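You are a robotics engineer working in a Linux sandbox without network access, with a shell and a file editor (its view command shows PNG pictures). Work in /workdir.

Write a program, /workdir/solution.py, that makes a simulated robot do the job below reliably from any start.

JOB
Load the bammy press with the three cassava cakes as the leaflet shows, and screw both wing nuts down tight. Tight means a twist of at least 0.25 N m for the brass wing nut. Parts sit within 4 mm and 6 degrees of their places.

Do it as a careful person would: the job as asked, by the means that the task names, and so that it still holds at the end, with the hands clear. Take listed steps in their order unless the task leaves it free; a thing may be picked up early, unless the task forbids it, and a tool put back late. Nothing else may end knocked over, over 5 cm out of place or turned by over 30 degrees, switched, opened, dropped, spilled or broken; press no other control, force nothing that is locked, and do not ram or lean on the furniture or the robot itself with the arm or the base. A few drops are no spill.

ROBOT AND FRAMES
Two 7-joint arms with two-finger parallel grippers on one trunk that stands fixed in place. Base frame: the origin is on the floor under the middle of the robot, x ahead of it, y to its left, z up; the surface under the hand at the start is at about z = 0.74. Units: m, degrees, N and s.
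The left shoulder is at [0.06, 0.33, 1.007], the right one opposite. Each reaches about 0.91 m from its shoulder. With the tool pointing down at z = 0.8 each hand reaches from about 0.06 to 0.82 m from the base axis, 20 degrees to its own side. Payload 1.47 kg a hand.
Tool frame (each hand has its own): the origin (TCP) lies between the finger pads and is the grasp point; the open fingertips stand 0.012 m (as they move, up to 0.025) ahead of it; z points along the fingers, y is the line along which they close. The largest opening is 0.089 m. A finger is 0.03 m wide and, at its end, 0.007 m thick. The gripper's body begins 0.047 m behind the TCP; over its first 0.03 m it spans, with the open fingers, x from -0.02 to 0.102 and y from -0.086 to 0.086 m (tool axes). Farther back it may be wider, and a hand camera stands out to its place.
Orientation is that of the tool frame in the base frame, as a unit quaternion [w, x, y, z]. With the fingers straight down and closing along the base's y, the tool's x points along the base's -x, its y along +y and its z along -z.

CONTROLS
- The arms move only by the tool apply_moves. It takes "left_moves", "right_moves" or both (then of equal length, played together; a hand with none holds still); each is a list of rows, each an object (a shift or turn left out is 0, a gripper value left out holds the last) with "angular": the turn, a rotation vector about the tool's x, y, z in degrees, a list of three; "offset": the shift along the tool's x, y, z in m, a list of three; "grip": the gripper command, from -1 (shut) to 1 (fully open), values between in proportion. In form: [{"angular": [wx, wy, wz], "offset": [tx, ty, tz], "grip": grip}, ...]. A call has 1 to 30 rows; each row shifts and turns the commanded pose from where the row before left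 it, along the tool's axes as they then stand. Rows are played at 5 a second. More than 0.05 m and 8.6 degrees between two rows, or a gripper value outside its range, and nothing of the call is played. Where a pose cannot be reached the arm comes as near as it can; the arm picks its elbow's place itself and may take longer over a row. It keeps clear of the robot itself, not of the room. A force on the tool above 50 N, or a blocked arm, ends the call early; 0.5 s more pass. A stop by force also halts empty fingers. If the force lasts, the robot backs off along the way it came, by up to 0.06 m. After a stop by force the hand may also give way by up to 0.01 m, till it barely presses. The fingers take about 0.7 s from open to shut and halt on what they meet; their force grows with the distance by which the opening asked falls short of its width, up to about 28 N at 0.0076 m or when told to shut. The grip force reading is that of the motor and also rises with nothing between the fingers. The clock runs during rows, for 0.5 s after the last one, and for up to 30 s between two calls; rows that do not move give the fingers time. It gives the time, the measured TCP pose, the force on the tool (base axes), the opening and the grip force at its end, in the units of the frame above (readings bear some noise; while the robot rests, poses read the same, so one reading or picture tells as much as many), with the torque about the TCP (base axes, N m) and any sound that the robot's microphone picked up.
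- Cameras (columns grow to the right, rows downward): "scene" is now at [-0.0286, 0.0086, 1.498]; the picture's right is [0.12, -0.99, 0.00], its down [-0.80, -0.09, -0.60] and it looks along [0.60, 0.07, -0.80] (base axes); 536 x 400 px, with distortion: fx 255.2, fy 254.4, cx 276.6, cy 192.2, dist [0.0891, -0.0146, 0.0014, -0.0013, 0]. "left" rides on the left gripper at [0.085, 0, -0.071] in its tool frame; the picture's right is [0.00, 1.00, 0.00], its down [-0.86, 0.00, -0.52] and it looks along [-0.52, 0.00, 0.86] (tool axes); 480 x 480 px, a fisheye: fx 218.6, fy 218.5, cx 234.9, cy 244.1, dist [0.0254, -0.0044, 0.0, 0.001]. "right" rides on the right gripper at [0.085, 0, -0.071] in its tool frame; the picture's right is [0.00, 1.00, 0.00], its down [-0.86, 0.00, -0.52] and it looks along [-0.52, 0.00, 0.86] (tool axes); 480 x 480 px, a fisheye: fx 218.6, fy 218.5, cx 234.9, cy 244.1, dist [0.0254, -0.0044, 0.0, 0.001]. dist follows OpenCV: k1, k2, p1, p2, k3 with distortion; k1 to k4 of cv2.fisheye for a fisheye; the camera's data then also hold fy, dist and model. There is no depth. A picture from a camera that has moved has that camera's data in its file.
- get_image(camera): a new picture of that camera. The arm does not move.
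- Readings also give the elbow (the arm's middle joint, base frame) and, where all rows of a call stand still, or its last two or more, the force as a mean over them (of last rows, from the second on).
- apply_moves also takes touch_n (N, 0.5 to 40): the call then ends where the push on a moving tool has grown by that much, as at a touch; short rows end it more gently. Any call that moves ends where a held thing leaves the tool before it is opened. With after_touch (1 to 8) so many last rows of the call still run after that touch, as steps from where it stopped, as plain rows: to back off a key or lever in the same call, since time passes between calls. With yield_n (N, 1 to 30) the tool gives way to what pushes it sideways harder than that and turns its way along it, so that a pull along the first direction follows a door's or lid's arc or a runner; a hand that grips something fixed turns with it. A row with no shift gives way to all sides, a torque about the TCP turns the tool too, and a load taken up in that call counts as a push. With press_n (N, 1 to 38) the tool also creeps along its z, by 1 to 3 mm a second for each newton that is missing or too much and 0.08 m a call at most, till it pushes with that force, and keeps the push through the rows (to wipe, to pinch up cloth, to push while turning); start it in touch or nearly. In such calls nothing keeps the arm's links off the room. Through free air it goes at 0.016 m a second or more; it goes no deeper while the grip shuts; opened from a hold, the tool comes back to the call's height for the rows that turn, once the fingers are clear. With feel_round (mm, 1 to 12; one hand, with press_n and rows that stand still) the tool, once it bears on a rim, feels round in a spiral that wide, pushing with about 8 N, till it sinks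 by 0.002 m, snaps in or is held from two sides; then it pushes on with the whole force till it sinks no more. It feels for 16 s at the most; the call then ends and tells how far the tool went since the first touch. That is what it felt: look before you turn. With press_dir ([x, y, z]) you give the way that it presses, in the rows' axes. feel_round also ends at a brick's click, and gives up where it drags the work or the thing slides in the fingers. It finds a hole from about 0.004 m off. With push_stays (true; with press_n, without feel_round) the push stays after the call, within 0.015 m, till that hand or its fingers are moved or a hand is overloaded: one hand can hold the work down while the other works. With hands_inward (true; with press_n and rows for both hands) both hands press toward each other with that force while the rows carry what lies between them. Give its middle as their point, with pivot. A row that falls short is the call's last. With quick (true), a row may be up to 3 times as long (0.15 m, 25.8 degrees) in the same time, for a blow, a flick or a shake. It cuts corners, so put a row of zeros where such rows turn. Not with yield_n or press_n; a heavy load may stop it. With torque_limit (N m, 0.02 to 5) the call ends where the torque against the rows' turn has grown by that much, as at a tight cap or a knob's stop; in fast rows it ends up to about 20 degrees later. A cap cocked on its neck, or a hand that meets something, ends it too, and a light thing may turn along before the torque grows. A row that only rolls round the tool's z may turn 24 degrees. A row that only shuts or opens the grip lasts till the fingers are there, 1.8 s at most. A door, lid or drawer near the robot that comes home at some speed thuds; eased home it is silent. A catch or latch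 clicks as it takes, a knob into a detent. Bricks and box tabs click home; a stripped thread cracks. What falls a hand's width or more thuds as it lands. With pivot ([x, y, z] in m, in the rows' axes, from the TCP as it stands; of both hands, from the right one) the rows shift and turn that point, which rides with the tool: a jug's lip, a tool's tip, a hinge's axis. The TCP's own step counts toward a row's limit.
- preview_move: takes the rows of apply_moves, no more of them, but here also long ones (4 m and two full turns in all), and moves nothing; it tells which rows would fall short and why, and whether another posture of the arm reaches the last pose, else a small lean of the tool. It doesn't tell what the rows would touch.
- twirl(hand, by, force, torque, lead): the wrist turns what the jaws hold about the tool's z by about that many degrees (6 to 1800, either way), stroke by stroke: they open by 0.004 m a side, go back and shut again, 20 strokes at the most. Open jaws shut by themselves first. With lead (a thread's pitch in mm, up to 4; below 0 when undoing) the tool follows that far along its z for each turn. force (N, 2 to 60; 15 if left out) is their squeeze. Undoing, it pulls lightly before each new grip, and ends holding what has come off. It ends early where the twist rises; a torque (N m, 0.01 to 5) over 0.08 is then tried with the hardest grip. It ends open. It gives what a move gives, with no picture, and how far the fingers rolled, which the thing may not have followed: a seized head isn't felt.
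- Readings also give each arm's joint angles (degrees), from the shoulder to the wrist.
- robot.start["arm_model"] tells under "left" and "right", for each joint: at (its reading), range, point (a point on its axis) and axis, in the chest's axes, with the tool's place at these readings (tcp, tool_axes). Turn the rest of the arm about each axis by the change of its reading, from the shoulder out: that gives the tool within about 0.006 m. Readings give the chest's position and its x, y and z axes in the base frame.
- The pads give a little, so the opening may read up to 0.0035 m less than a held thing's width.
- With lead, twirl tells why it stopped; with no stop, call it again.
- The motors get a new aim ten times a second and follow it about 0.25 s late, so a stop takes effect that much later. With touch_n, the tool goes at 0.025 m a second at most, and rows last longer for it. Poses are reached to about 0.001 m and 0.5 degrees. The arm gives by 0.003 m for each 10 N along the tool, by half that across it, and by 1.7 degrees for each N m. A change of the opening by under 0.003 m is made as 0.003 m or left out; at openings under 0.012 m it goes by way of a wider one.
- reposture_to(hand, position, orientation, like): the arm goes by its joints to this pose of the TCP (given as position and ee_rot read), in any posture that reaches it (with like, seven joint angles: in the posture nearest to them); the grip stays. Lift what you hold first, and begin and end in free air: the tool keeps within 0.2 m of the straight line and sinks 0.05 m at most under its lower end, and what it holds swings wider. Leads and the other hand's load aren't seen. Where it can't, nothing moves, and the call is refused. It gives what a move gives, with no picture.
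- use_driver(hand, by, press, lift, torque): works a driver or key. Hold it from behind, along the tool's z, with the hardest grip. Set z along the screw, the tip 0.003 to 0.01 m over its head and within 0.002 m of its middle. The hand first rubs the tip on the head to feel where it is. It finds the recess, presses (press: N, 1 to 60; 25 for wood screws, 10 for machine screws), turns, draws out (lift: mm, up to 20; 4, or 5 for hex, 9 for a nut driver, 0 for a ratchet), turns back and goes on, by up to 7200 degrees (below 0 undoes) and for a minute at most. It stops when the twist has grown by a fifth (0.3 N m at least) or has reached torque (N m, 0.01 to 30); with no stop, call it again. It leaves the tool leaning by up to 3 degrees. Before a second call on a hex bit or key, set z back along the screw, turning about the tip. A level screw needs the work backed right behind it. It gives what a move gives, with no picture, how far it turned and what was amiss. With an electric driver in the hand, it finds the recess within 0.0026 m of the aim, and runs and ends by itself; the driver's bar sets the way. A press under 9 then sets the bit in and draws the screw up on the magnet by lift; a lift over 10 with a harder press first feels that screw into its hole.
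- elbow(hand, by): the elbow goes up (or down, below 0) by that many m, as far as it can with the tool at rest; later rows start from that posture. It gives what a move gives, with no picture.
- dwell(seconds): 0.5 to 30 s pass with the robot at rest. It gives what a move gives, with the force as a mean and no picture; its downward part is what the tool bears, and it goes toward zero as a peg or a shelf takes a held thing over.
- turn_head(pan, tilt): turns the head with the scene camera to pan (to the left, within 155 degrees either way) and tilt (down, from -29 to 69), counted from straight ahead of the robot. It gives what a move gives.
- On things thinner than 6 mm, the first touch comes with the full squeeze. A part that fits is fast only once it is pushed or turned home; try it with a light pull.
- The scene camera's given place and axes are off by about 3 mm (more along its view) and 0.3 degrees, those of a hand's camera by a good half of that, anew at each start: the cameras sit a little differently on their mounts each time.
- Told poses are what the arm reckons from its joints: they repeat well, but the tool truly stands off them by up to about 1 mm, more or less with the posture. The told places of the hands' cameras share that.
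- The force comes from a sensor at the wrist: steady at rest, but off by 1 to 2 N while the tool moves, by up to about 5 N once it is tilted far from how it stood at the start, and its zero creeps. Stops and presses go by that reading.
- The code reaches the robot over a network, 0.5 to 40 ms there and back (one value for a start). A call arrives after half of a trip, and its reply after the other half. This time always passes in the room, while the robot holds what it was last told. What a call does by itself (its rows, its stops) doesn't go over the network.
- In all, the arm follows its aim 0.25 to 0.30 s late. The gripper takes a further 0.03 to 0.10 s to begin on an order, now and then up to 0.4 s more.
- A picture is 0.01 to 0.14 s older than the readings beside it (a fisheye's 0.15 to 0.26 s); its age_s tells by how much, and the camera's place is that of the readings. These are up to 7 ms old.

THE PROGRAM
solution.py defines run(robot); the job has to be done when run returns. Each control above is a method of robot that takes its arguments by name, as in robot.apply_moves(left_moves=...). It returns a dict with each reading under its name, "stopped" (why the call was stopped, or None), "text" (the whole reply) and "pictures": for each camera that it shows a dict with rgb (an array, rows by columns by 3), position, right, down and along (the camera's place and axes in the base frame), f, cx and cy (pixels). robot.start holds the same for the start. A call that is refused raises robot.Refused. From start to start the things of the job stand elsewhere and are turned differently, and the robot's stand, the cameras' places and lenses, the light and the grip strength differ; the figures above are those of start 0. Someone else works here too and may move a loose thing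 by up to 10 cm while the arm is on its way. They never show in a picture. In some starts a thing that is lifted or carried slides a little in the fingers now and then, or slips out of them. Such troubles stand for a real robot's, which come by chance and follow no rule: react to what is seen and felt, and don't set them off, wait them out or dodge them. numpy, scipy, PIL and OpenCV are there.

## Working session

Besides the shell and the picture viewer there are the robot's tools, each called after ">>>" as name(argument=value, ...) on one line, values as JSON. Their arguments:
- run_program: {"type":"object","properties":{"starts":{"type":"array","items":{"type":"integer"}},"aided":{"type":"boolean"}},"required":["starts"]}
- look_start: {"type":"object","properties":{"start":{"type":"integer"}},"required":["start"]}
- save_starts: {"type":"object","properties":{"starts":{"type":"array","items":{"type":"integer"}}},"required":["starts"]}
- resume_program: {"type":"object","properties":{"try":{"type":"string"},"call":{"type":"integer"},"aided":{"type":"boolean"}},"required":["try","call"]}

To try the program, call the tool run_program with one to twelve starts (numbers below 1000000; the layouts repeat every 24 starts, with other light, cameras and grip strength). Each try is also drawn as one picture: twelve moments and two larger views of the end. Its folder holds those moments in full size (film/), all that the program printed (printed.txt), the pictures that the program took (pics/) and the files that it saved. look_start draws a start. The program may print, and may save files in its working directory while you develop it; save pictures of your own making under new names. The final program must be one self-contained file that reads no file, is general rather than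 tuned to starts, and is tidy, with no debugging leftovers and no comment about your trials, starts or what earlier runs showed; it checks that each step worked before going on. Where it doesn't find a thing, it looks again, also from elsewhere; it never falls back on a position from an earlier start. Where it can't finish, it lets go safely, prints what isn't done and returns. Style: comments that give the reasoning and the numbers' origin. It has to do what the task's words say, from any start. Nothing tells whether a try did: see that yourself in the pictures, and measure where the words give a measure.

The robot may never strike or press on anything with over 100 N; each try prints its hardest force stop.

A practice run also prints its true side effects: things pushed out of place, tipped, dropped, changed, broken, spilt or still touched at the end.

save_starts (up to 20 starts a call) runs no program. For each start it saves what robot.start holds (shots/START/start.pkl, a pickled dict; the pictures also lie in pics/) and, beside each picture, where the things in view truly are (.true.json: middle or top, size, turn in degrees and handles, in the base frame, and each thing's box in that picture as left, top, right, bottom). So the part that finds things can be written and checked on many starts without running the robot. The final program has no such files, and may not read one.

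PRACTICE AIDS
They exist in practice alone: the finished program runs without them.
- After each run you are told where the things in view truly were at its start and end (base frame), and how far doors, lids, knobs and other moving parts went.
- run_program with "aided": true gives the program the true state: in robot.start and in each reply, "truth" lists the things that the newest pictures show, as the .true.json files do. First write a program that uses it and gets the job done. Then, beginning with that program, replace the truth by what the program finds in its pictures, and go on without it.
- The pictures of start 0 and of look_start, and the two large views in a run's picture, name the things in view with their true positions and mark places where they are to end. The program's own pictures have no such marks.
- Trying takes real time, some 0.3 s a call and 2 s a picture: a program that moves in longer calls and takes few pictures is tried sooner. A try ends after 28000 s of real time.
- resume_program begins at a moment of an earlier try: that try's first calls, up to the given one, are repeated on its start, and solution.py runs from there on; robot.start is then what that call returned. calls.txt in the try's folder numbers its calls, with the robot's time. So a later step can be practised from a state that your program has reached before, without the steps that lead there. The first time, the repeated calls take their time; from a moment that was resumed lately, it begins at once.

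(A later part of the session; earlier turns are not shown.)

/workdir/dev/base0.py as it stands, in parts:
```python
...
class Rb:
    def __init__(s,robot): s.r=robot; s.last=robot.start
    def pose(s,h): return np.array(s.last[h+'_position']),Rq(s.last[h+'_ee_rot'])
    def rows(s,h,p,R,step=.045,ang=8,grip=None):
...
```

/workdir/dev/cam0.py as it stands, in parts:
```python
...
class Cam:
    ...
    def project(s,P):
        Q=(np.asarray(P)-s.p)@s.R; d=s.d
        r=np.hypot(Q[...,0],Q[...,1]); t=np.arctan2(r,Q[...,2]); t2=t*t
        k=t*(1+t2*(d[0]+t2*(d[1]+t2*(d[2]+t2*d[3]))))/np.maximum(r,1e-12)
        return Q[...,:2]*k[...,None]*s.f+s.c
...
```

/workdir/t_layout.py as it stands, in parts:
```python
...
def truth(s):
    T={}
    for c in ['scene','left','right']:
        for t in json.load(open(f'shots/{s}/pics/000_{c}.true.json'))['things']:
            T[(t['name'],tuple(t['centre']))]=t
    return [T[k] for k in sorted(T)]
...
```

View /workdir/v/a.png

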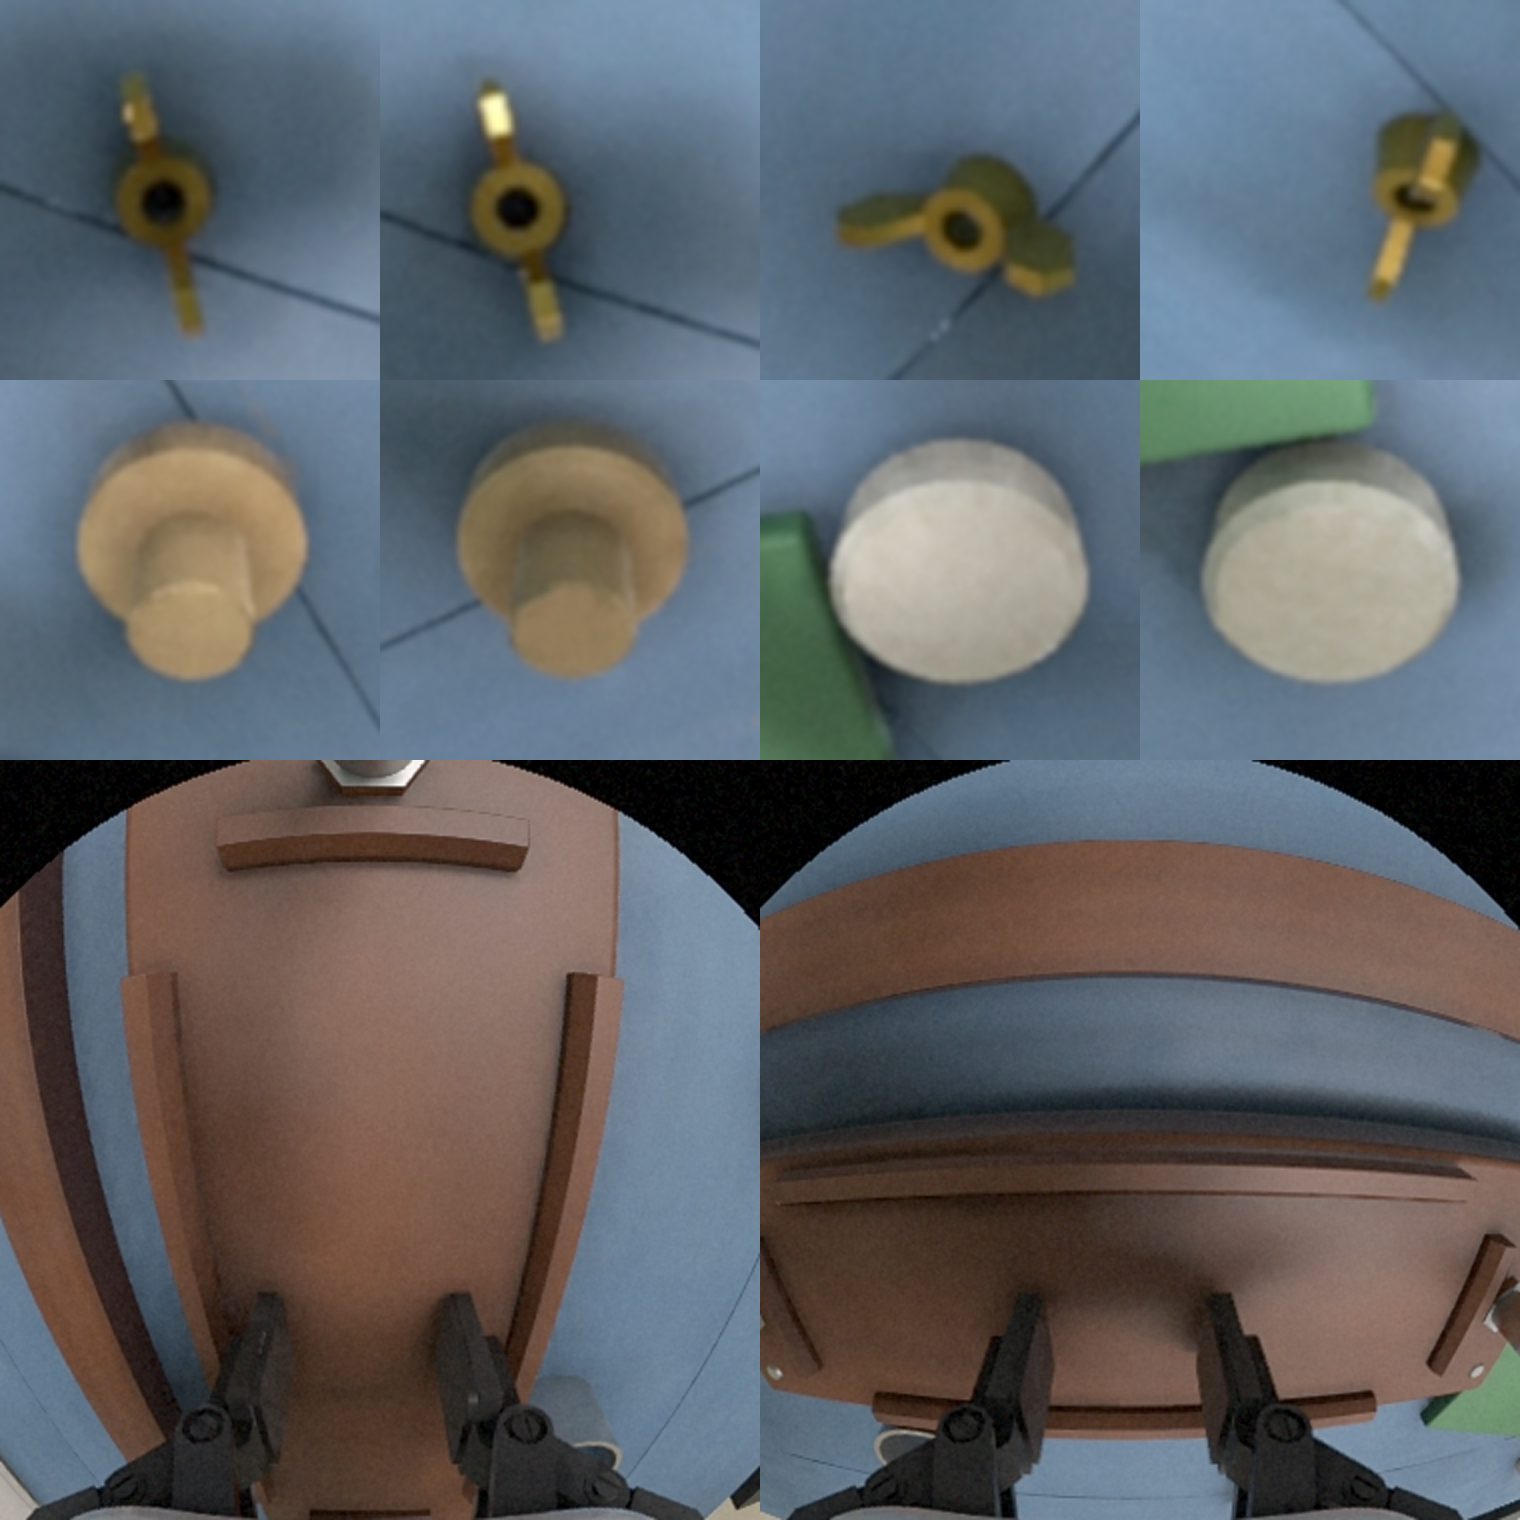

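```bash
cd /workdir; cat > dev/col.py <<'E'
import sys; sys.path.insert(0,'dev'); sys.path.insert(0,'.')
from cam0 import *
from t_layout import truth
np.set_printoptions(linewidth=200,precision=2,suppress=True)
R={}
ims=[]
for s in range(24):
    st=pickle.load(open(f'shots/{s}/start.pkl','rb')); T=truth(s)
    for h in('left','right'):
        c=Cam(st['pictures'][h]); im=cv2.GaussianBlur(c.rgb.astype(np.float32),(0,0),.7)
        tab=np.median(c.rgb[110:270,120:360].reshape(-1,3),0)
        body=np.median(c.rgb[400:450,150:330].reshape(-1,3),0)
        p=c.rgb[110:270,120:360].astype(float); noise=1.48*np.median(abs(p-cv2.GaussianBlur(p,(0,0),2)),axis=(0,1))
        R.setdefault('table',[]).append(tab); R.setdefault('body',[]).append(body); R.setdefault('noise',[]).append(noise)
        for t in T:
            P=np.array(t['centre']); P[2]=t['foot_top_z'][1]
            if 'nut' in t['name']: P[2]=.752
            u,v=c.project(P)
            if v<270 and np.hypot(u-240,v-240)<220:
                k=im[int(round(v)),int(round(u))]; R.setdefault(t['name'],[]).append(k); R.setdefault(t['name']+' log rel',[]).append(np.log(k/tab))
        if h=='left': ims.append(cv2.resize(c.rgb[:400,:,::-1],None,fx=.55,fy=.55,interpolation=cv2.INTER_AREA))
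for k,v in R.items():
    v=np.array(v); 
    if 'log' in k: v=np.c_[v[:,1],v[:,0]-v[:,2],v[:,1]-(v[:,0]+v[:,2])/2]
    print(k,len(v),np.percentile(v,5,0),np.median(v,0),np.percentile(v,95,0))
cv2.imwrite('v/a.png',np.vstack([np.hstack(ims[i*6:i*6+6]) for i in range(4)]))
E
python3 dev/col.py
```

```text
table 48 [ 67.75  86.35 104.35] [ 87.5 109.5 133.5] [102.6  138.65 169.3 ]
body 48 [124.7 119.  108.8] [146.  143.5 137.5] [175.65 174.   166.95]
noise 48 [1.17 1.18 1.2 ] [1.79 1.79 1.83] [2.64 2.67 2.71]
cassava board 42 [ 62.89 105.49  67.92] [ 77.59 127.75  82.15] [163.44 166.25 138.18]
cassava board log rel 42 [-0.06  0.26  0.04] [0.13 0.37 0.45] [0.44 0.58 0.5 ]
cassava cake 84 [159.97 161.14 156.64] [225.97 214.68 196.74] [254.48 254.6  238.33]
cassava cake log rel 84 [ 0.47  0.34 -0.03] [0.67 0.57 0.01] [0.91 0.63 0.06]
drip pan 45 [82.   81.85 73.22] [109.85 109.26  94.07] [144.21 128.68 123.73]
drip pan log rel 45 [-0.21  0.45 -0.01] [-0.04  0.58  0.01] [0.21 0.64 0.07]
pierced ring 51 [31.3  35.62 42.8 ] [45.47 53.98 61.09] [55.37 64.26 75.67]
pierced ring log rel 51 [-0.92 -0.04 -0.06] [-0.73  0.13 -0.01] [-0.57  0.31  0.03]
wooden plunger 46 [142.38 116.13  73.96] [189.18 153.93 103.91] [237.16 193.73 144.79]
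wooden plunger log rel 46 [0.11 0.79 0.03] [0.36 1.04 0.06] [0.61 1.16 0.1 ]
brass wing nut 28 [43.29 36.59 12.02] [73.86 64.48 42.35] [121.06  94.41  64.88]
brass wing nut log rel 28 [-1.05  0.7   0.01] [-0.6   1.15  0.2 ] [-0.02  1.83  0.4 ]
```

View /workdir/v/a.png

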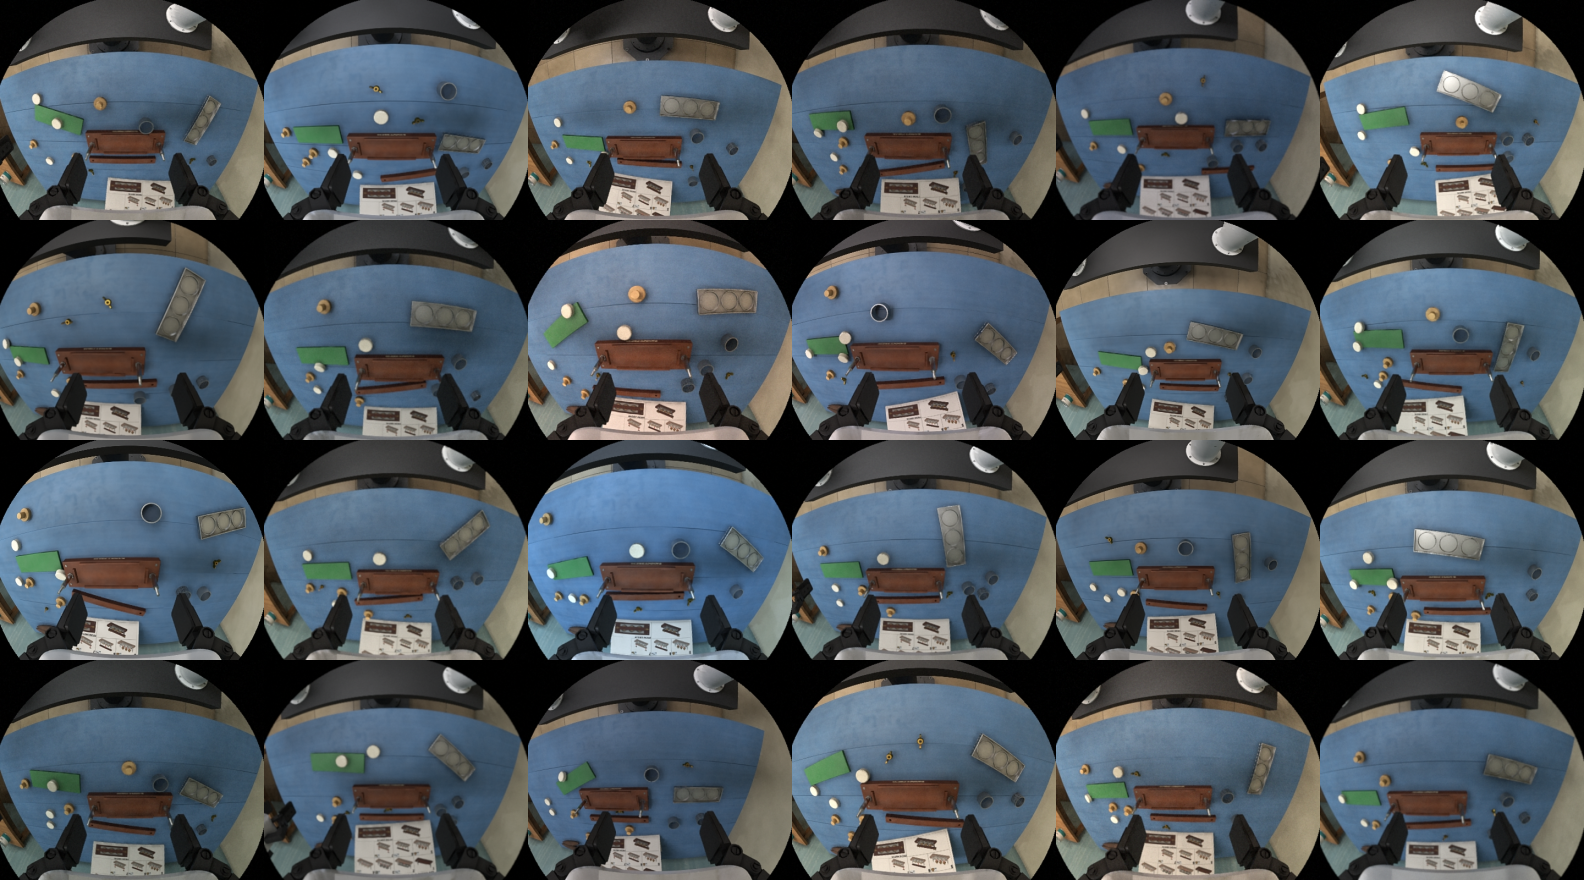

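```bash
mkdir -p /workdir/src; cd /workdir/src; cat > a_geometry.py <<'E'
import itertools

import cv2
import numpy as np
from scipy.spatial import ConvexHull
from scipy.spatial.transform import Rotation

MM = 0.001
TABLE = 0.74
UP = np.array([0.0, 0.0, 1.0])


# ---------------------------------------------------------------- frames
# A pose is a 4 x 4 matrix; angles are in degrees unless named otherwise.

def frame(position=(0, 0, 0), axes=np.eye(3)):
    pose = np.eye(4)
    pose[:3, :3], pose[:3, 3] = axes, position
    return pose


def shift(x=0.0, y=0.0, z=0.0):
    return frame((x, y, z))


def turn(x=0.0, y=0.0, z=0.0):
    return frame(axes=Rotation.from_rotvec([x, y, z], degrees=True).as_matrix())


def inverse(pose):
    return frame(-pose[:3, 3] @ pose[:3, :3], pose[:3, :3].T)


def carry(pose, points):
    return np.asarray(points) @ pose[:3, :3].T + pose[:3, 3]


def unit(vectors):
    return vectors / np.maximum(np.linalg.norm(vectors, axis=-1, keepdims=True), 1e-12)


def wrap(angle, period=360.0):
    return (angle + period / 2) % period - period / 2


def bearing(vector):
    return np.degrees(np.arctan2(vector[1], vector[0]))


def heading(pose):
    return bearing(pose[:2, 0])


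def lean(pose):
    """Angle between the pose's z and the vertical, whichever way up it is."""
    return np.degrees(np.arccos(min(1.0, abs(pose[2, 2]))))


def turn_between(a, b):
    """Rotation vector, in a's axes, that turns pose a into pose b."""
    return Rotation.from_matrix(a[:3, :3].T @ b[:3, :3]).as_rotvec(degrees=True)


def apart(a, b):
    """Distance of two poses as seen from above."""
    return np.linalg.norm(a[:2, 3] - b[:2, 3])


def standing(x, y, z=TABLE, yaw=0.0):
    return shift(x, y, z) @ turn(z=yaw)


def nudged(pose, step, axes=np.eye(3)):
    """The pose shifted by step[:3] and turned about its origin by step[3:], along the given axes."""
    spin = Rotation.from_rotvec(axes @ step[3:], degrees=True).as_matrix()
    return frame(pose[:3, 3] + axes @ step[:3], spin @ pose[:3, :3])


# ---------------------------------------------------------------- solids

class Solid:
    """A convex body from its corners in mm: face planes, and points along its edges."""

    def __init__(self, corners, spacing=3 * MM):
        self.corners = np.asarray(corners, float) * MM
        hull = ConvexHull(self.corners)
        self.planes = np.unique(hull.equations.round(6), axis=0)
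        self.middle = (self.corners.min(0) + self.corners.max(0)) / 2
        self.radius = np.linalg.norm(self.corners - self.middle, axis=1).max()
        rows = []
        for face, neighbours in enumerate(hull.neighbors):
            for k, other in enumerate(neighbours):
                first, second = hull.equations[[face, other], :3]
                if face < other and first @ second < 0.9999:
                    a, b = self.corners[np.delete(hull.simplices[face], k)]
                    count = max(1, round(np.linalg.norm(b - a) / spacing))
                    rows += [(a + (b - a) * (i + 0.5) / count, unit(b - a), first, second)
                             for i in range(count)]
        self.points, self.tangents, self.face_a, self.face_b = np.array(rows).transpose(1, 0, 2)

    def contour(self, eye):
        """Points, tangents and outward directions of the outline as seen from eye."""
        sight = eye - self.points
        on = ((sight * self.face_a).sum(1) > 0) != ((sight * self.face_b).sum(1) > 0)
        return self.points[on], self.tangents[on], unit(self.face_a[on] + self.face_b[on])

    def entry(self, eye, rays):
        """How far each unit ray from eye runs before it enters the body (inf if it misses)."""
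        result = np.full(len(rays), np.inf)
        to_middle = self.middle - eye
        near = to_middle @ to_middle - (rays @ to_middle) ** 2 < self.radius ** 2
        slope = rays[near] @ self.planes[:, :3].T
        cut = -(self.planes[:, :3] @ eye + self.planes[:, 3]) / np.where(abs(slope) < 1e-9, 1e-9, slope)
        enter = np.where(slope <= -1e-9, cut, 0).max(1)
        leave = np.where(slope > -1e-9, cut, np.inf).min(1)
        result[near] = np.where(enter < leave, enter, np.inf)
        return result

    def gap(self, points):
        """Distance of points from the body; a little short near its edges, below 0 inside."""
        return (points @ self.planes[:, :3].T + self.planes[:, 3]).max(1)


def block(x, y, z, **options):
    return Solid(list(itertools.product(x, y, z)), **options)


def lathe(profile, at=(0, 0), sides=40):
    """A body of revolution from (radius, height) pairs."""
    angles = np.arange(sides) * 2 * np.pi / sides
    return Solid([(at[0] + r * np.cos(a), at[1] + r * np.sin(a), z) for r, z in profile for a in angles],
                 spacing=2 * MM)


class Marks:
    """Lines drawn on a part's surface, in mm, with the colour mix in which they stand out.

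    A width of 0 is a step, brighter on the inner side; else a bright line that wide.
    """

    def __init__(self, points, tangents, mix, width=0.0):
        self.points = np.asarray(points, float) * MM
        self.tangents = unit(np.asarray(tangents, float))
        self.outward = np.cross(self.tangents, UP)
        self.mix, self.width = np.array(mix, float), width * MM


def circles(middles, radius, count):
    angles = np.arange(count) * 2 * np.pi / count
    spokes = np.c_[np.cos(angles), np.sin(angles), 0 * angles]
    return (np.vstack([np.add(middle, radius * spokes) for middle in middles]),
            np.vstack([np.cross(UP, spokes)] * len(middles)))


def rectangle(half_x, half_y, z, spacing=4):
    corners = np.array([(half_x, -half_y, z), (half_x, half_y, z), (-half_x, half_y, z), (-half_x, -half_y, z)])
    points, tangents = [], []
    for a, b in zip(corners, np.roll(corners, -1, 0)):
        count = int(np.linalg.norm(b - a) / spacing)
        points += [a + (b - a) * i / count for i in range(1, count)]
        tangents += [b - a] * (count - 1)
    return points, tangents
E
cat > c_view.py <<'E'
# ---------------------------------------------------------------- pictures

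TABLE_COLOUR = np.array([88.0, 110.0, 134.0])    # the blue of the table under even light


def sample(image, pixels):
    """The image's values at pixels of any shape (..., 2), interpolated."""
    flat = pixels.reshape(-1, pixels.shape[-2] if pixels.ndim > 2 else 1, 2).astype(np.float32)
    values = cv2.remap(image, flat, None, cv2.INTER_LINEAR)
    return values.reshape(pixels.shape[:-1] + image.shape[2:])


class View:
    """A picture of a hand's fisheye camera, with the place that it was taken from."""

    def __init__(self, picture, tool, opening, mount=np.zeros(6)):
        left, _, right = np.linalg.svd(np.array([picture["right"], picture["down"], picture["along"]]).T)
        self.told = frame(picture["position"], left @ right)
        self.focal = np.array([picture["f"], picture["fy"]])
        self.centre = np.array([picture["cx"], picture["cy"]])
        self.dist = np.r_[picture["dist"][::-1], 1.0]
        self.tool, self.opening = tool, opening
        self.remount(mount)
        # Each camera has its own cast and exposure: scale the channels till the table has its usual blue.
        image = cv2.GaussianBlur(picture["rgb"].astype(np.float32), (0, 0), 0.6)
        some = image[:300:3, ::3].reshape(-1, 3)
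        blue = some[(some[:, 2] > 1.25 * some[:, 0]) & (some[:, 2] > 1.08 * some[:, 1]) & (some[:, 2] > 50)]
        gain = TABLE_COLOUR / np.median(blue, 0) if len(blue) > 300 else np.ones(3)
        self.image = image * gain.astype(np.float32)
        rows, columns = np.indices(image.shape[:2])
        self.lit = np.hypot(rows - self.centre[1], columns - self.centre[0]) < 238    # the fisheye's circle
        self.lit[:2] = self.lit[-2:] = self.lit[:, :2] = self.lit[:, -2:] = False

    def remount(self, mount):
        """Correct the told place by the mount's error: a shift and a turn along the camera's axes."""
        self.pose = nudged(self.told, mount, self.told[:3, :3])
        self.eye = self.pose[:3, 3]

    def project(self, points):
        local = (np.asarray(points) - self.eye) @ self.pose[:3, :3]
        off = np.hypot(local[..., 0], local[..., 1])
        angle = np.arctan2(off, local[..., 2])
        scale = angle * np.polyval(self.dist, angle ** 2) / np.maximum(off, 1e-12)
        return local[..., :2] * scale[..., None] * self.focal + self.centre

    def rays(self, pixels):
        flat = (np.asarray(pixels, float) - self.centre) / self.focal
        angle = bent = np.linalg.norm(flat, axis=-1)
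        for _ in range(5):
            angle = bent / np.polyval(self.dist, angle ** 2)
        local = np.concatenate([unit(flat) * np.sin(angle)[..., None], np.cos(angle)[..., None]], -1)
        return local @ self.pose[:3, :3].T

    def on_level(self, pixels, z):
        rays = self.rays(pixels)
        return self.eye + rays * ((z - self.eye[2]) / np.minimum(rays[..., 2:], -1e-3))

    def depth(self, things, points):
        """Distance from the eye, on the way through each point, to the first of the (shape, pose) things."""
        result = np.full(len(points), np.inf)
        rays = unit(points - self.eye)
        for shape, pose in things:
            eye, local = carry(inverse(pose), self.eye), rays @ pose[:3, :3]
            for solid in shape.solids:
                result = np.minimum(result, solid.entry(eye, local))
        return result

    def shows(self, points, things=()):
        """Which points lie in the picture and are hidden neither by the hand nor by the things."""
        columns, rows = np.clip(self.project(points), 0, np.array(self.lit.shape[::-1]) - 1).round().astype(int).T
        cover = self.depth([(hand_shape(round(self.opening / MM)), self.tool), *things], points)
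        return self.lit[rows, columns] & (cover > np.linalg.norm(points - self.eye, axis=1) - 1 * MM)


# ---------------------------------------------------------------- fitting a shape to pictures

def traces(view, shape, pose, others):
    """The visible lines of a shape, in groups: points, tangents, outward directions, mix, width."""
    eye = carry(inverse(pose), view.eye)
    groups = [(m.points, m.tangents, m.outward, m.mix, m.width) for m in shape.marks if eye[2] > m.points[0, 2]]
    if shape.outlined:
        points, tangents, outward = map(np.vstack, zip(*[solid.contour(eye) for solid in shape.outlined]))
        # Only the outer outline counts: where the part lies over itself there is little to see.
        aside = unit(np.cross(tangents, points - eye))
        aside *= np.sign((aside * outward).sum(1))[:, None]
        free = np.isinf(view.depth([(shape, pose)], carry(pose, points + 0.6 * MM * aside)))
        groups.append((points[free], tangents[free], aside[free], shape.mix, 0.0))
    for points, tangents, outward, mix, width in groups:
        seen = view.shows(carry(pose, points), [(shape, pose), *others])
        if seen.any():
            yield points[seen], tangents[seen], outward[seen], mix, width


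def seek(view, pose, trace, reach):
    """Look across each point of a trace for its line: pixel found, the normal there, and the contrast."""
    points, tangents, outward, mix, width = trace
    pixels = view.project(carry(pose, points))
    along = unit(view.project(carry(pose, points + 0.1 * MM * tangents)) - pixels)
    out = view.project(carry(pose, points + 0.1 * MM * outward)) - pixels
    normal = along[:, ::-1] * [1, -1]
    per_metre = (normal * out).sum(1) / (0.1 * MM)
    normal *= np.sign(per_metre)[:, None]
    steps = np.arange(-reach, reach + 0.1, 0.5)
    grey = view.image @ mix.astype(np.float32)

    def profile(offset):
        line = pixels[:, None] + (steps + np.reshape(offset, (-1, 1)))[..., None] * normal[:, None]
        return sum(sample(grey, line + k * along[:, None]) for k in (-1, 0, 1)) / 3

    if width:
        flank = width * abs(per_metre) / 2 + 1.3
        inner = np.maximum(flank - 2.3, 0)
        rise, fall = profile(-inner) - profile(-flank), profile(inner) - profile(flank)
        response = (rise + fall) / 2 - 0.2 * abs(rise - fall)
    else:
        response = profile(-1.0) - profile(1.0)
    best = np.clip((response * (1 - 0.4 * (steps / reach) ** 2)).argmax(1), 1, len(steps) - 2)
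    before, peak, after = (response[np.arange(len(best)), best + k] for k in (-1, 0, 1))
    # The fingers' and the top's own texture give no peak: such points get no contrast.
    is_peak = (peak >= before) & (peak >= after)
    fine = np.clip(0.25 * (after - before) / np.maximum(2 * peak - before - after, 1e-6), -0.5, 0.5)
    return pixels + (steps[best] + fine)[:, None] * normal, normal, np.where(is_peak, np.maximum(peak, 0), 0)


class Fit:
    """The pose that lays a shape's lines on those of the pictures.

    spread says how far off the guess may be (m and degrees, along axes); reaches are the search
    widths in pixels, round by round. With mount given, the camera's mount is fitted as well.
    score is the share of the visible lines that were found within a pixel.
    """

    MOUNT_SPREAD = np.array([3 * MM, 3 * MM, 5 * MM, 0.3, 0.3, 0.3])    # from the robot's description

    def __init__(self, views, shape, guess, spread, reaches=(6, 4, 2.5, 2), others=(), axes=np.eye(3), mount=None):
        spread = np.r_[spread, self.MOUNT_SPREAD] if mount is not None else np.array(spread, float)
        state = np.zeros(len(spread)) if mount is None else np.r_[np.zeros(6), mount] / spread
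        self.pose, self.mount, self.score, self.count = guess, mount, 0.0, 0

        def settle(state):
            self.pose = nudged(guess, (state * spread)[:6], axes)
            if mount is not None:
                self.mount = (state * spread)[6:]
                for view in views:
                    view.remount(self.mount)

        def misses(state):
            settle(state)
            return np.concatenate([((view.project(carry(self.pose, points)) - pixels) * normal).sum(1)
                                   for view, points, pixels, normal, _ in found])

        for reach in reaches:
            settle(state)
            found = [(view, trace[0], *seek(view, self.pose, trace, reach))
                     for view in views for trace in traces(view, shape, self.pose, others)]
            self.count = sum(len(entry[1]) for entry in found)
            if self.count < 8:
                self.score = 0.0
                return
            contrast = np.concatenate([entry[4] for entry in found])
            trust = contrast ** 2 / (contrast ** 2 + 8.0 ** 2)
            miss = misses(state)
            slopes = np.array([(misses(state + 1e-3 * step) - miss) / 1e-3 for step in np.eye(len(state))]).T
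            change = np.zeros(len(state))
            for width in np.geomspace(reach / 2, reach / 5, 6):
                weight = trust / (1 + ((miss + slopes @ change) / width) ** 2) ** 2
                normal_matrix = slopes.T @ (slopes * weight[:, None]) + np.eye(len(state))
                change = -np.linalg.solve(normal_matrix, slopes.T @ (weight * miss) + state)
            state = state + change
            self.score = float(np.mean((abs(misses(state)) < 1.0) & (contrast > 5)))
E
cat > b_shapes.py <<'E'
# ---------------------------------------------------------------- the parts
# Sizes in mm, measured from the parts. Each part's origin is the middle of its underside, x along its length.

BRIGHT = (0.35, 0.35, 0.3)
NOT_BLUE = (1.0, 0.0, -0.55)     # nearly nothing on the table, in light or shade


class Shape:
    def __init__(self, name, solids, outlined=(), mix=NOT_BLUE, marks=()):
        self.name, self.solids, self.outlined, self.marks = name, solids, outlined, marks
        self.mix = np.array(mix, float)
        self.points = np.vstack([solid.points for solid in solids])
        self.low, self.high = self.points.min(0), self.points.max(0)


def press_shape(hx=170,hy=54,top=30,bev=1.5,nx=158,ny=40,nz=31,nr=3.5,tipz=137,tipr=3.3,shz=103,shr=8.5):
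    plank = Solid([(i * (hx - cut), j * (hy - cut), z) for i in (-1, 1) for j in (-1, 1)
                   for cut, z in ((0, 0), (0, top-bev), (bev, top))], spacing=6 * MM)
    fences = [block((-100, 100), (43 * side, 52 * side), (30, 37)) for side in (-1, 1)]
    fences += [block((122 * side, 131 * side), (-30, 30), (30, 37)) for side in (-1, 1)]
    posts = [lathe(profile, (148 * side, 0), 16) for side in (-1, 1)
             for profile in ([(shr, 30), (shr, shz)], [(4, shz), (4, tipz-1), (tipr, tipz)])]
    nails = circles([(nx * i, ny * j, nz) for i in (-1, 1) for j in (-1, 1)], nr, 16)
    return Shape("press", [plank, *fences, *posts], [plank], (1, -0.3, -0.5), [Marks(*nails, (-0.2, 0.4, 0.6))])


def pan_shape(hx=119.3,hy=40.3,top=18,w=1.5):
    walls = [block((-120, 120), (39.5 * side, 41 * side), (0, top)) for side in (-1, 1)]
    walls += [block((118.5 * side, 120 * side), (-41, 41), (0, top)) for side in (-1, 1)]
    return Shape("pan", [block((-120, 120), (-41, 41), (0, 2)), *walls],
                 marks=[Marks(*rectangle(hx, hy, top), NOT_BLUE, w)])


def ring_shape(r=28.3,top=38,w=2.4):
    angles = np.linspace(0, 2 * np.pi, 21)
    staves = [Solid([(r * np.cos(a), r * np.sin(a), z) for r in (27.3, 29.5) for a in pair for z in (0, 38)], 10 * MM)
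              for pair in zip(angles, angles[1:])]
    return Shape("ring", staves, marks=[Marks(*circles([(0, 0, top)], r, 72), (0.8, 0.2, -0.2), w)])


def cake_shape(r=25,h=22,c0=2,c1=2,d0=2,d1=2):
    body = lathe([(r-c0, 0), (r, d0), (r, h-d1), (r-c1, h)])
    return Shape("cake", [body], [body], (1, -0.2, -0.1))


def plunger_shape(r=25.5,h=16,c0=2,d0=2,c1=1,kr=11,kh=46,kc=1):
    solids = [lathe([(r-c0, 0), (r, d0), (r, h-c1), (r-c1, h)]), lathe([(kr, h), (kr, kh-kc), (kr-kc, kh)], sides=24)]
    return Shape("plunger", solids, solids, (1, 0, -1))


def bar_shape(hx=168,hy=17,h=22,hr=4.8,hd=148):
    body = block((-hx, hx), (-hy, hy), (0, h), spacing=5 * MM)
    holes = circles([(hd * side, 0, h) for side in (-1, 1)], hr, 20)
    return Shape("bar", [body], [body], (1, -0.3, -0.5), [Marks(*holes, (-1, 0, 0))])


def nut_shape(r0=11,r1=8.5,h=14,t=2,hr=4,wing=((7,2),(14,4),(23,15),(22,23),(16,24),(7,13))):
    solids = [lathe([(r0, 0), (r1, h)], sides=24)]
    solids += [Solid([(x * side, y, z) for x, z in wing for y in (-t, t)], 2 * MM) for side in (-1, 1)]
    return Shape("nut", solids, solids, (0.6, 0.6, -1.2), [Marks(*circles([(0, 0, h)], hr, 16), (-0.7, -0.5, 0.2))])


@functools.lru_cache(None)
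def hand_shape(opening):
    """The gripper in the tool frame at an opening in mm, a little larger than it is."""
    half, tip = opening / 2, fingertip(opening * MM) / MM
    # The knuckle swings on the same linkage as the finger.
    knuckle_y, knuckle_z = np.interp(opening, [0, 27, 62, 89], [50, 64, 78, 86]), np.interp(opening, [0, 27, 62, 89], [-35, -41, -51, -64])
    solids = [block((-24, 32), (-52, 52), (-80, -46), spacing=8 * MM), block((-55, 40), (-52, 52), (-200, -75), spacing=12 * MM),
              block((72, 108), (-15, 15), (-97, -59), spacing=8 * MM)]
    for side in (-1, 1):
        solids += [block((-15.5, 15.5), (side * (half - 0.5), side * (half + 7.5)), (tip - 9, tip + 0.5), spacing=4 * MM),
                   block((-16, 16), (side * (half - 0.5), side * (half + 12)), (tip - 38, tip - 8), spacing=5 * MM),
                   Solid([(x, side * y, z) for x in (-15, 15) for y, z in
                          ((half, tip - 36), (half + 13, tip - 37), (knuckle_y, knuckle_z), (knuckle_y, knuckle_z - 6), (half / 2 + 8, -50))], 8 * MM)]
    return Shape("hand", solids)


def fingertip(opening):
    """How far the fingertips stand ahead of the TCP: they swing on 55 mm links, 12 mm ahead when open."""
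    sine = 0.645 - (0.0887 - opening) / 2 / 0.055
    return 0.012 + 0.055 * (np.sqrt(1 - sine ** 2) - 0.764)
E
sed -i 's/^import itertools/import functools\nimport itertools/' a_geometry.py
cd ..; cat > dev/lib.py <<'E'
import glob,pickle,json,sys,time
for f in sorted(glob.glob('/workdir/src/[a-d]_*.py')): exec(compile(open(f).read(),f,'exec'))
np.set_printoptions(linewidth=200,precision=4,suppress=True)
def tq(p,q): return frame(p,Rotation.from_quat([q[1],q[2],q[3],q[0]]).as_matrix())
def load(run,mounts={}):
    L=pickle.load(open(f'/workdir/runs/{run}/log.pkl','rb')); V=[]
    for l in L:
        h=l['hand']
        if 'last' in l: T=tq(l['last'][h+'_position'],l['last'][h+'_ee_rot']); w=l['last'][h+'_gripper_width']
        else: T=tq(l['pos'],l['q']); w=l['w']
        v=View(l['pic'],T,w,mounts.get(h,np.zeros(6))); v.log=l; V.append(v)
    return V
def overlay(v,items,size=380,r=None,centre=None,others=()):
    pts=[]
    for shape,pose in items:
        for tr in traces(v,shape,pose,others): pts.append(v.project(carry(pose,tr[0])))
    pts=np.vstack(pts) if pts else np.array([[240.,240]])
    c=(pts.min(0)+pts.max(0))/2 if centre is None else np.array(centre,float)
    r=r or max(20,(pts.max(0)-pts.min(0)).max()/2+8); sc=size/(2*r)
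    M=np.array([[sc,0,size/2-c[0]*sc],[0,sc,size/2-c[1]*sc]])
    im=cv2.warpAffine(v.image,M,(size,size),flags=cv2.INTER_CUBIC)
    im=(255*(np.clip(im,0,255)/255.)**.8).astype(np.uint8)[...,::-1].copy()
    for p in pts@M[:,:2].T+M[:,2]: cv2.circle(im,tuple((p*16).round().astype(int)),16,(255,0,255),-1,cv2.LINE_AA,4)
    return im
def sheet(ims,fn='/workdir/v/a.png',n=4,labels=None):
    ims=list(ims)
    if labels:
        for im,l in zip(ims,labels): cv2.putText(im,str(l),(4,16),0,.5,(0,255,255),1,cv2.LINE_AA)
    while len(ims)%n: ims.append(ims[0]*0)
    cv2.imwrite(fn,np.vstack([np.hstack(ims[i:i+n]) for i in range(0,len(ims),n)]))
FLAT=[.01,.01,1e-6,1e-4,1e-4,5]
E
cat > dev/m3.py <<'E'
exec(open('dev/lib.py').read())
V5=load('005_start0'); V6=load('006_start0')
t=time.time(); P=press_shape(); print('shape',time.time()-t)
t=time.time(); f=Fit(V5[12:28],P,standing(.588,.118,yaw=90),FLAT,(8,5,3,2,2),mount=np.zeros(6)); print(time.time()-t)
print(f.pose[:3,3],heading(f.pose),f.mount*[1e3,1e3,1e3,1,1,1],f.score,f.count); ml=f.mount; pp=f.pose
g=Fit(V6[13:17],P,pp,[1e-4,1e-4,1e-6,1e-4,1e-4,.02],(8,5,3,2,2),mount=np.zeros(6)); mr=g.mount
print(g.pose[:3,3],heading(g.pose),g.mount*[1e3,1e3,1e3,1,1,1],g.score,g.count)
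pickle.dump((ml,mr,pp),open('dev/m0.pkl','wb'))
V5=load('005_start0',dict(left=ml,right=mr)); V6=load('006_start0',dict(left=ml,right=mr))
ims=[overlay(V5[i],[(P,pp)]) for i in (14,23)]
for sh,views,g in [(pan_shape(),V5[28:32],standing(.484,.473,yaw=-19)),(ring_shape(),[V5[i] for i in(39,38,23,37)][:2],standing(.731,.406)),(cake_shape(),V6[21:25],standing(.363,-.275)),(plunger_shape(),V5[32:36],standing(.41,.026)),(bar_shape(),[V5[i] for i in (14,16,17,15)],standing(.699,.102,yaw=90)),(nut_shape(),[V6[i] for i in (28,29,26,27)],standing(.798,-.079,yaw=-146))]:
    t=time.time(); f=Fit(views,sh,g,FLAT); print(sh.name,f.pose[:3,3],heading(f.pose),f.score,f.count,time.time()-t)
    ims+=[overlay(v,[(sh,f.pose)]) for v in views[:4 if sh.name=='nut' else 2]]
sheet(ims)
E
python3 dev/m3.py
```

```text
shape 0.046417236328125
0.03946876525878906
[0.588 0.118 0.74 ] 89.99999999999999 [0. 0. 0. 0. 0. 0.] 0.0 0
[0.588 0.118 0.74 ] 89.99999999999999 [0. 0. 0. 0. 0. 0.] 0.0 0
pan [0.484 0.473 0.74 ] -19.0 0.0 0 0.0028846263885498047
ring [0.731 0.406 0.74 ] 0.0 0.0 0 0.002171039581298828
cake [ 0.363 -0.275  0.74 ] 0.0 0.0 0 0.003240823745727539
plunger [0.41  0.026 0.74 ] 0.0 0.0 0 0.003844022750854492
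bar [0.699 0.102 0.74 ] 89.99999999999999 0.0 0 0.0044786930084228516
nut [ 0.798 -0.079  0.74 ] -146.0 0.0 0 0.005521535873413086
```

View /workdir/v/a.png

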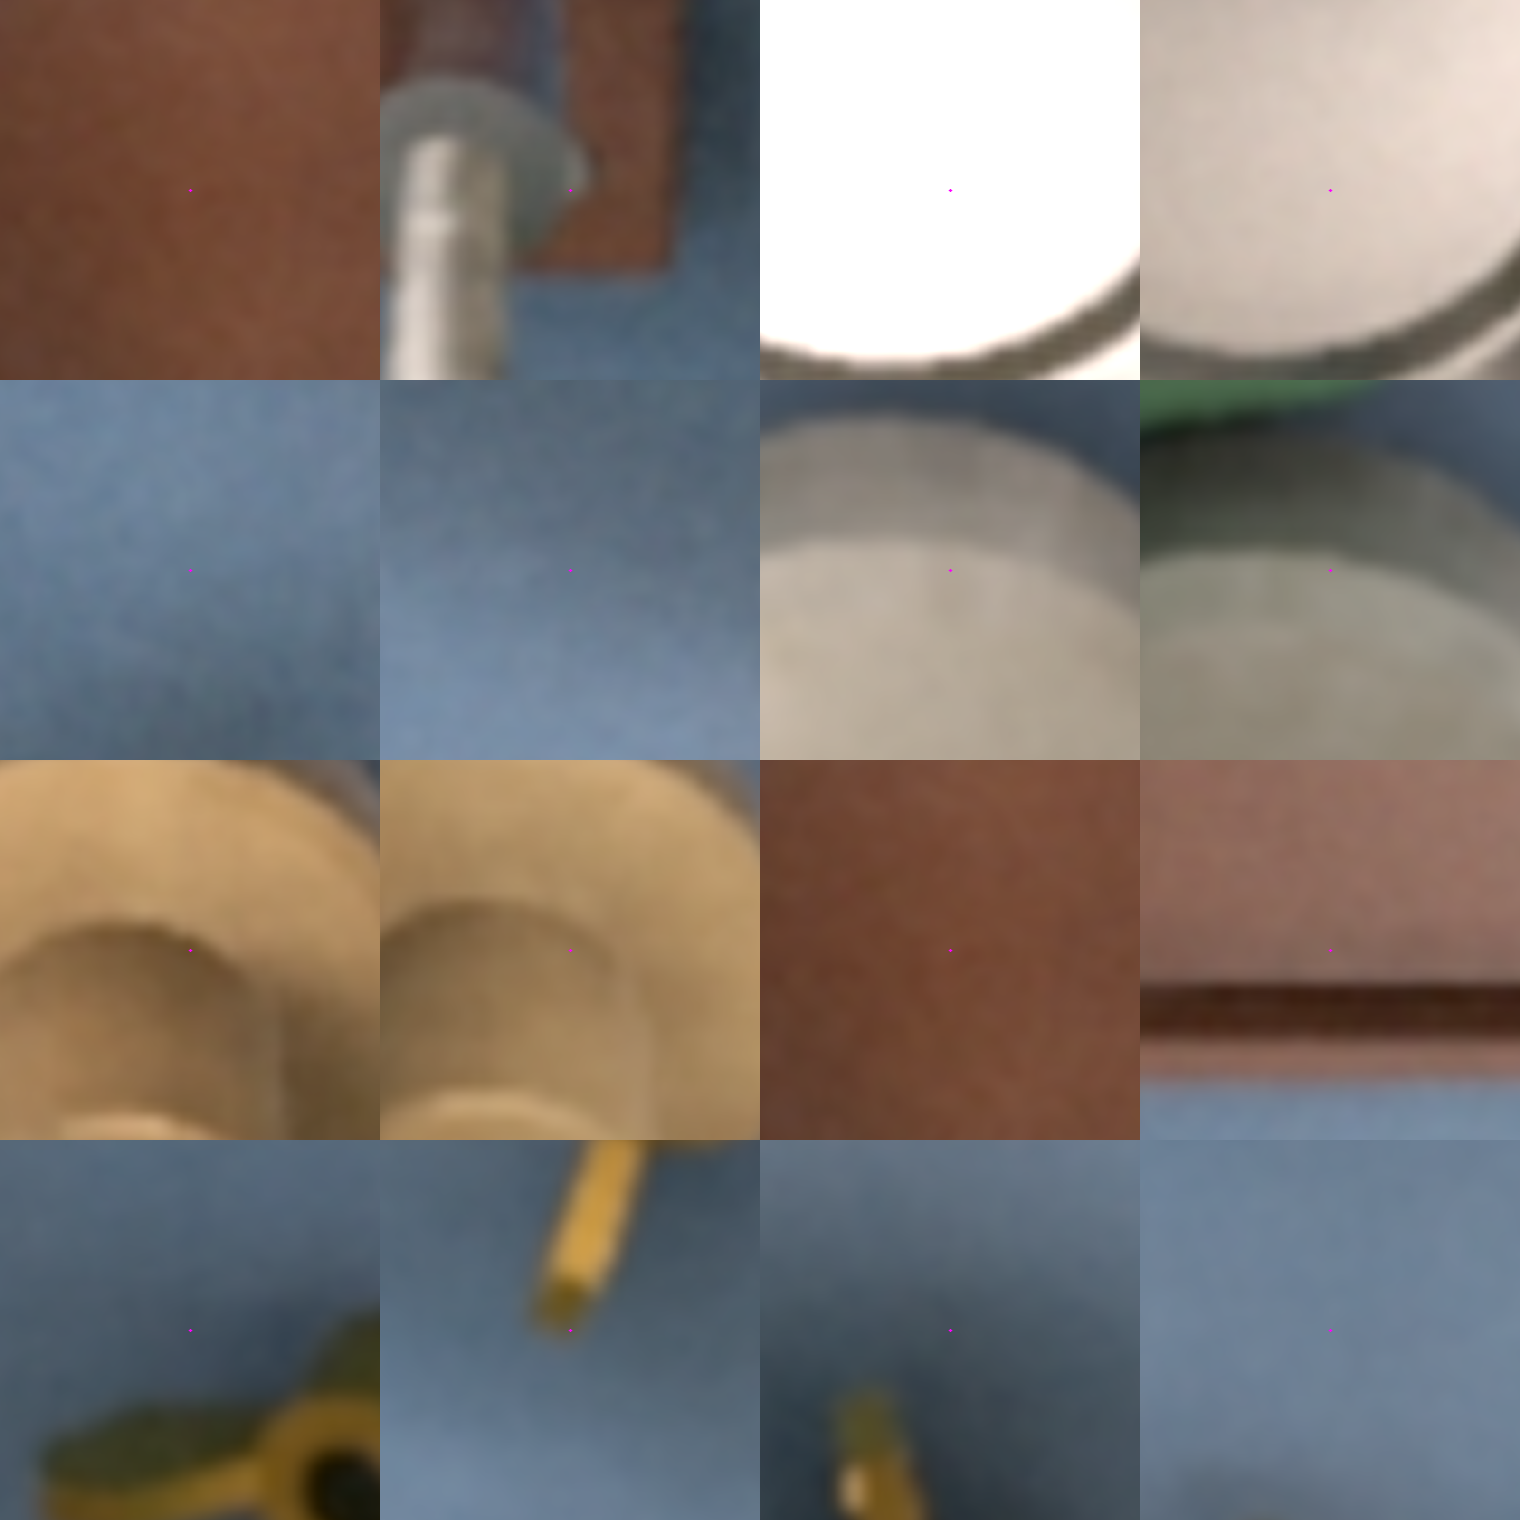

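```bash
cd /workdir; sed -i 's/result\[near\] = np.where(enter < leave, enter, np.inf)/result[near] = np.where((enter > 0) \& (enter < leave), enter, np.inf)/' src/a_geometry.py; python3 dev/m3.py
```

```text
shape 0.03563499450683594
0.27596235275268555
[0.5885 0.1185 0.74  ] 89.97154087378861 [ 1.3892 -0.2131 -3.8214 -0.1999  0.3074 -0.0099] 0.5544332210998878 2673
[0.5885 0.1185 0.74  ] 89.97037441569016 [ 0.7425  1.9392 -1.413  -0.1787  0.191  -0.0093] 0.44624447717231225 679
pan [0.4841 0.4726 0.74  ] -19.17350770946338 0.4520547945205479 584 0.030672550201416016
ring [0.7314 0.404  0.74  ] -0.0005713478526580576 0.5859375 128 0.01612401008605957
cake [ 0.363  -0.2748  0.74  ] 1.5590299819411817 0.3575 400 0.025427579879760742
plunger [0.4104 0.0252 0.74  ] 0.5574251282187501 0.2786885245901639 366 0.027618408203125
bar [0.6993 0.1006 0.74  ] 89.86101530912617 0.5876288659793815 776 0.04161977767944336
nut [ 0.7981 -0.0785  0.74  ] -145.88512700616326 0.35398230088495575 339 0.040241241455078125
```

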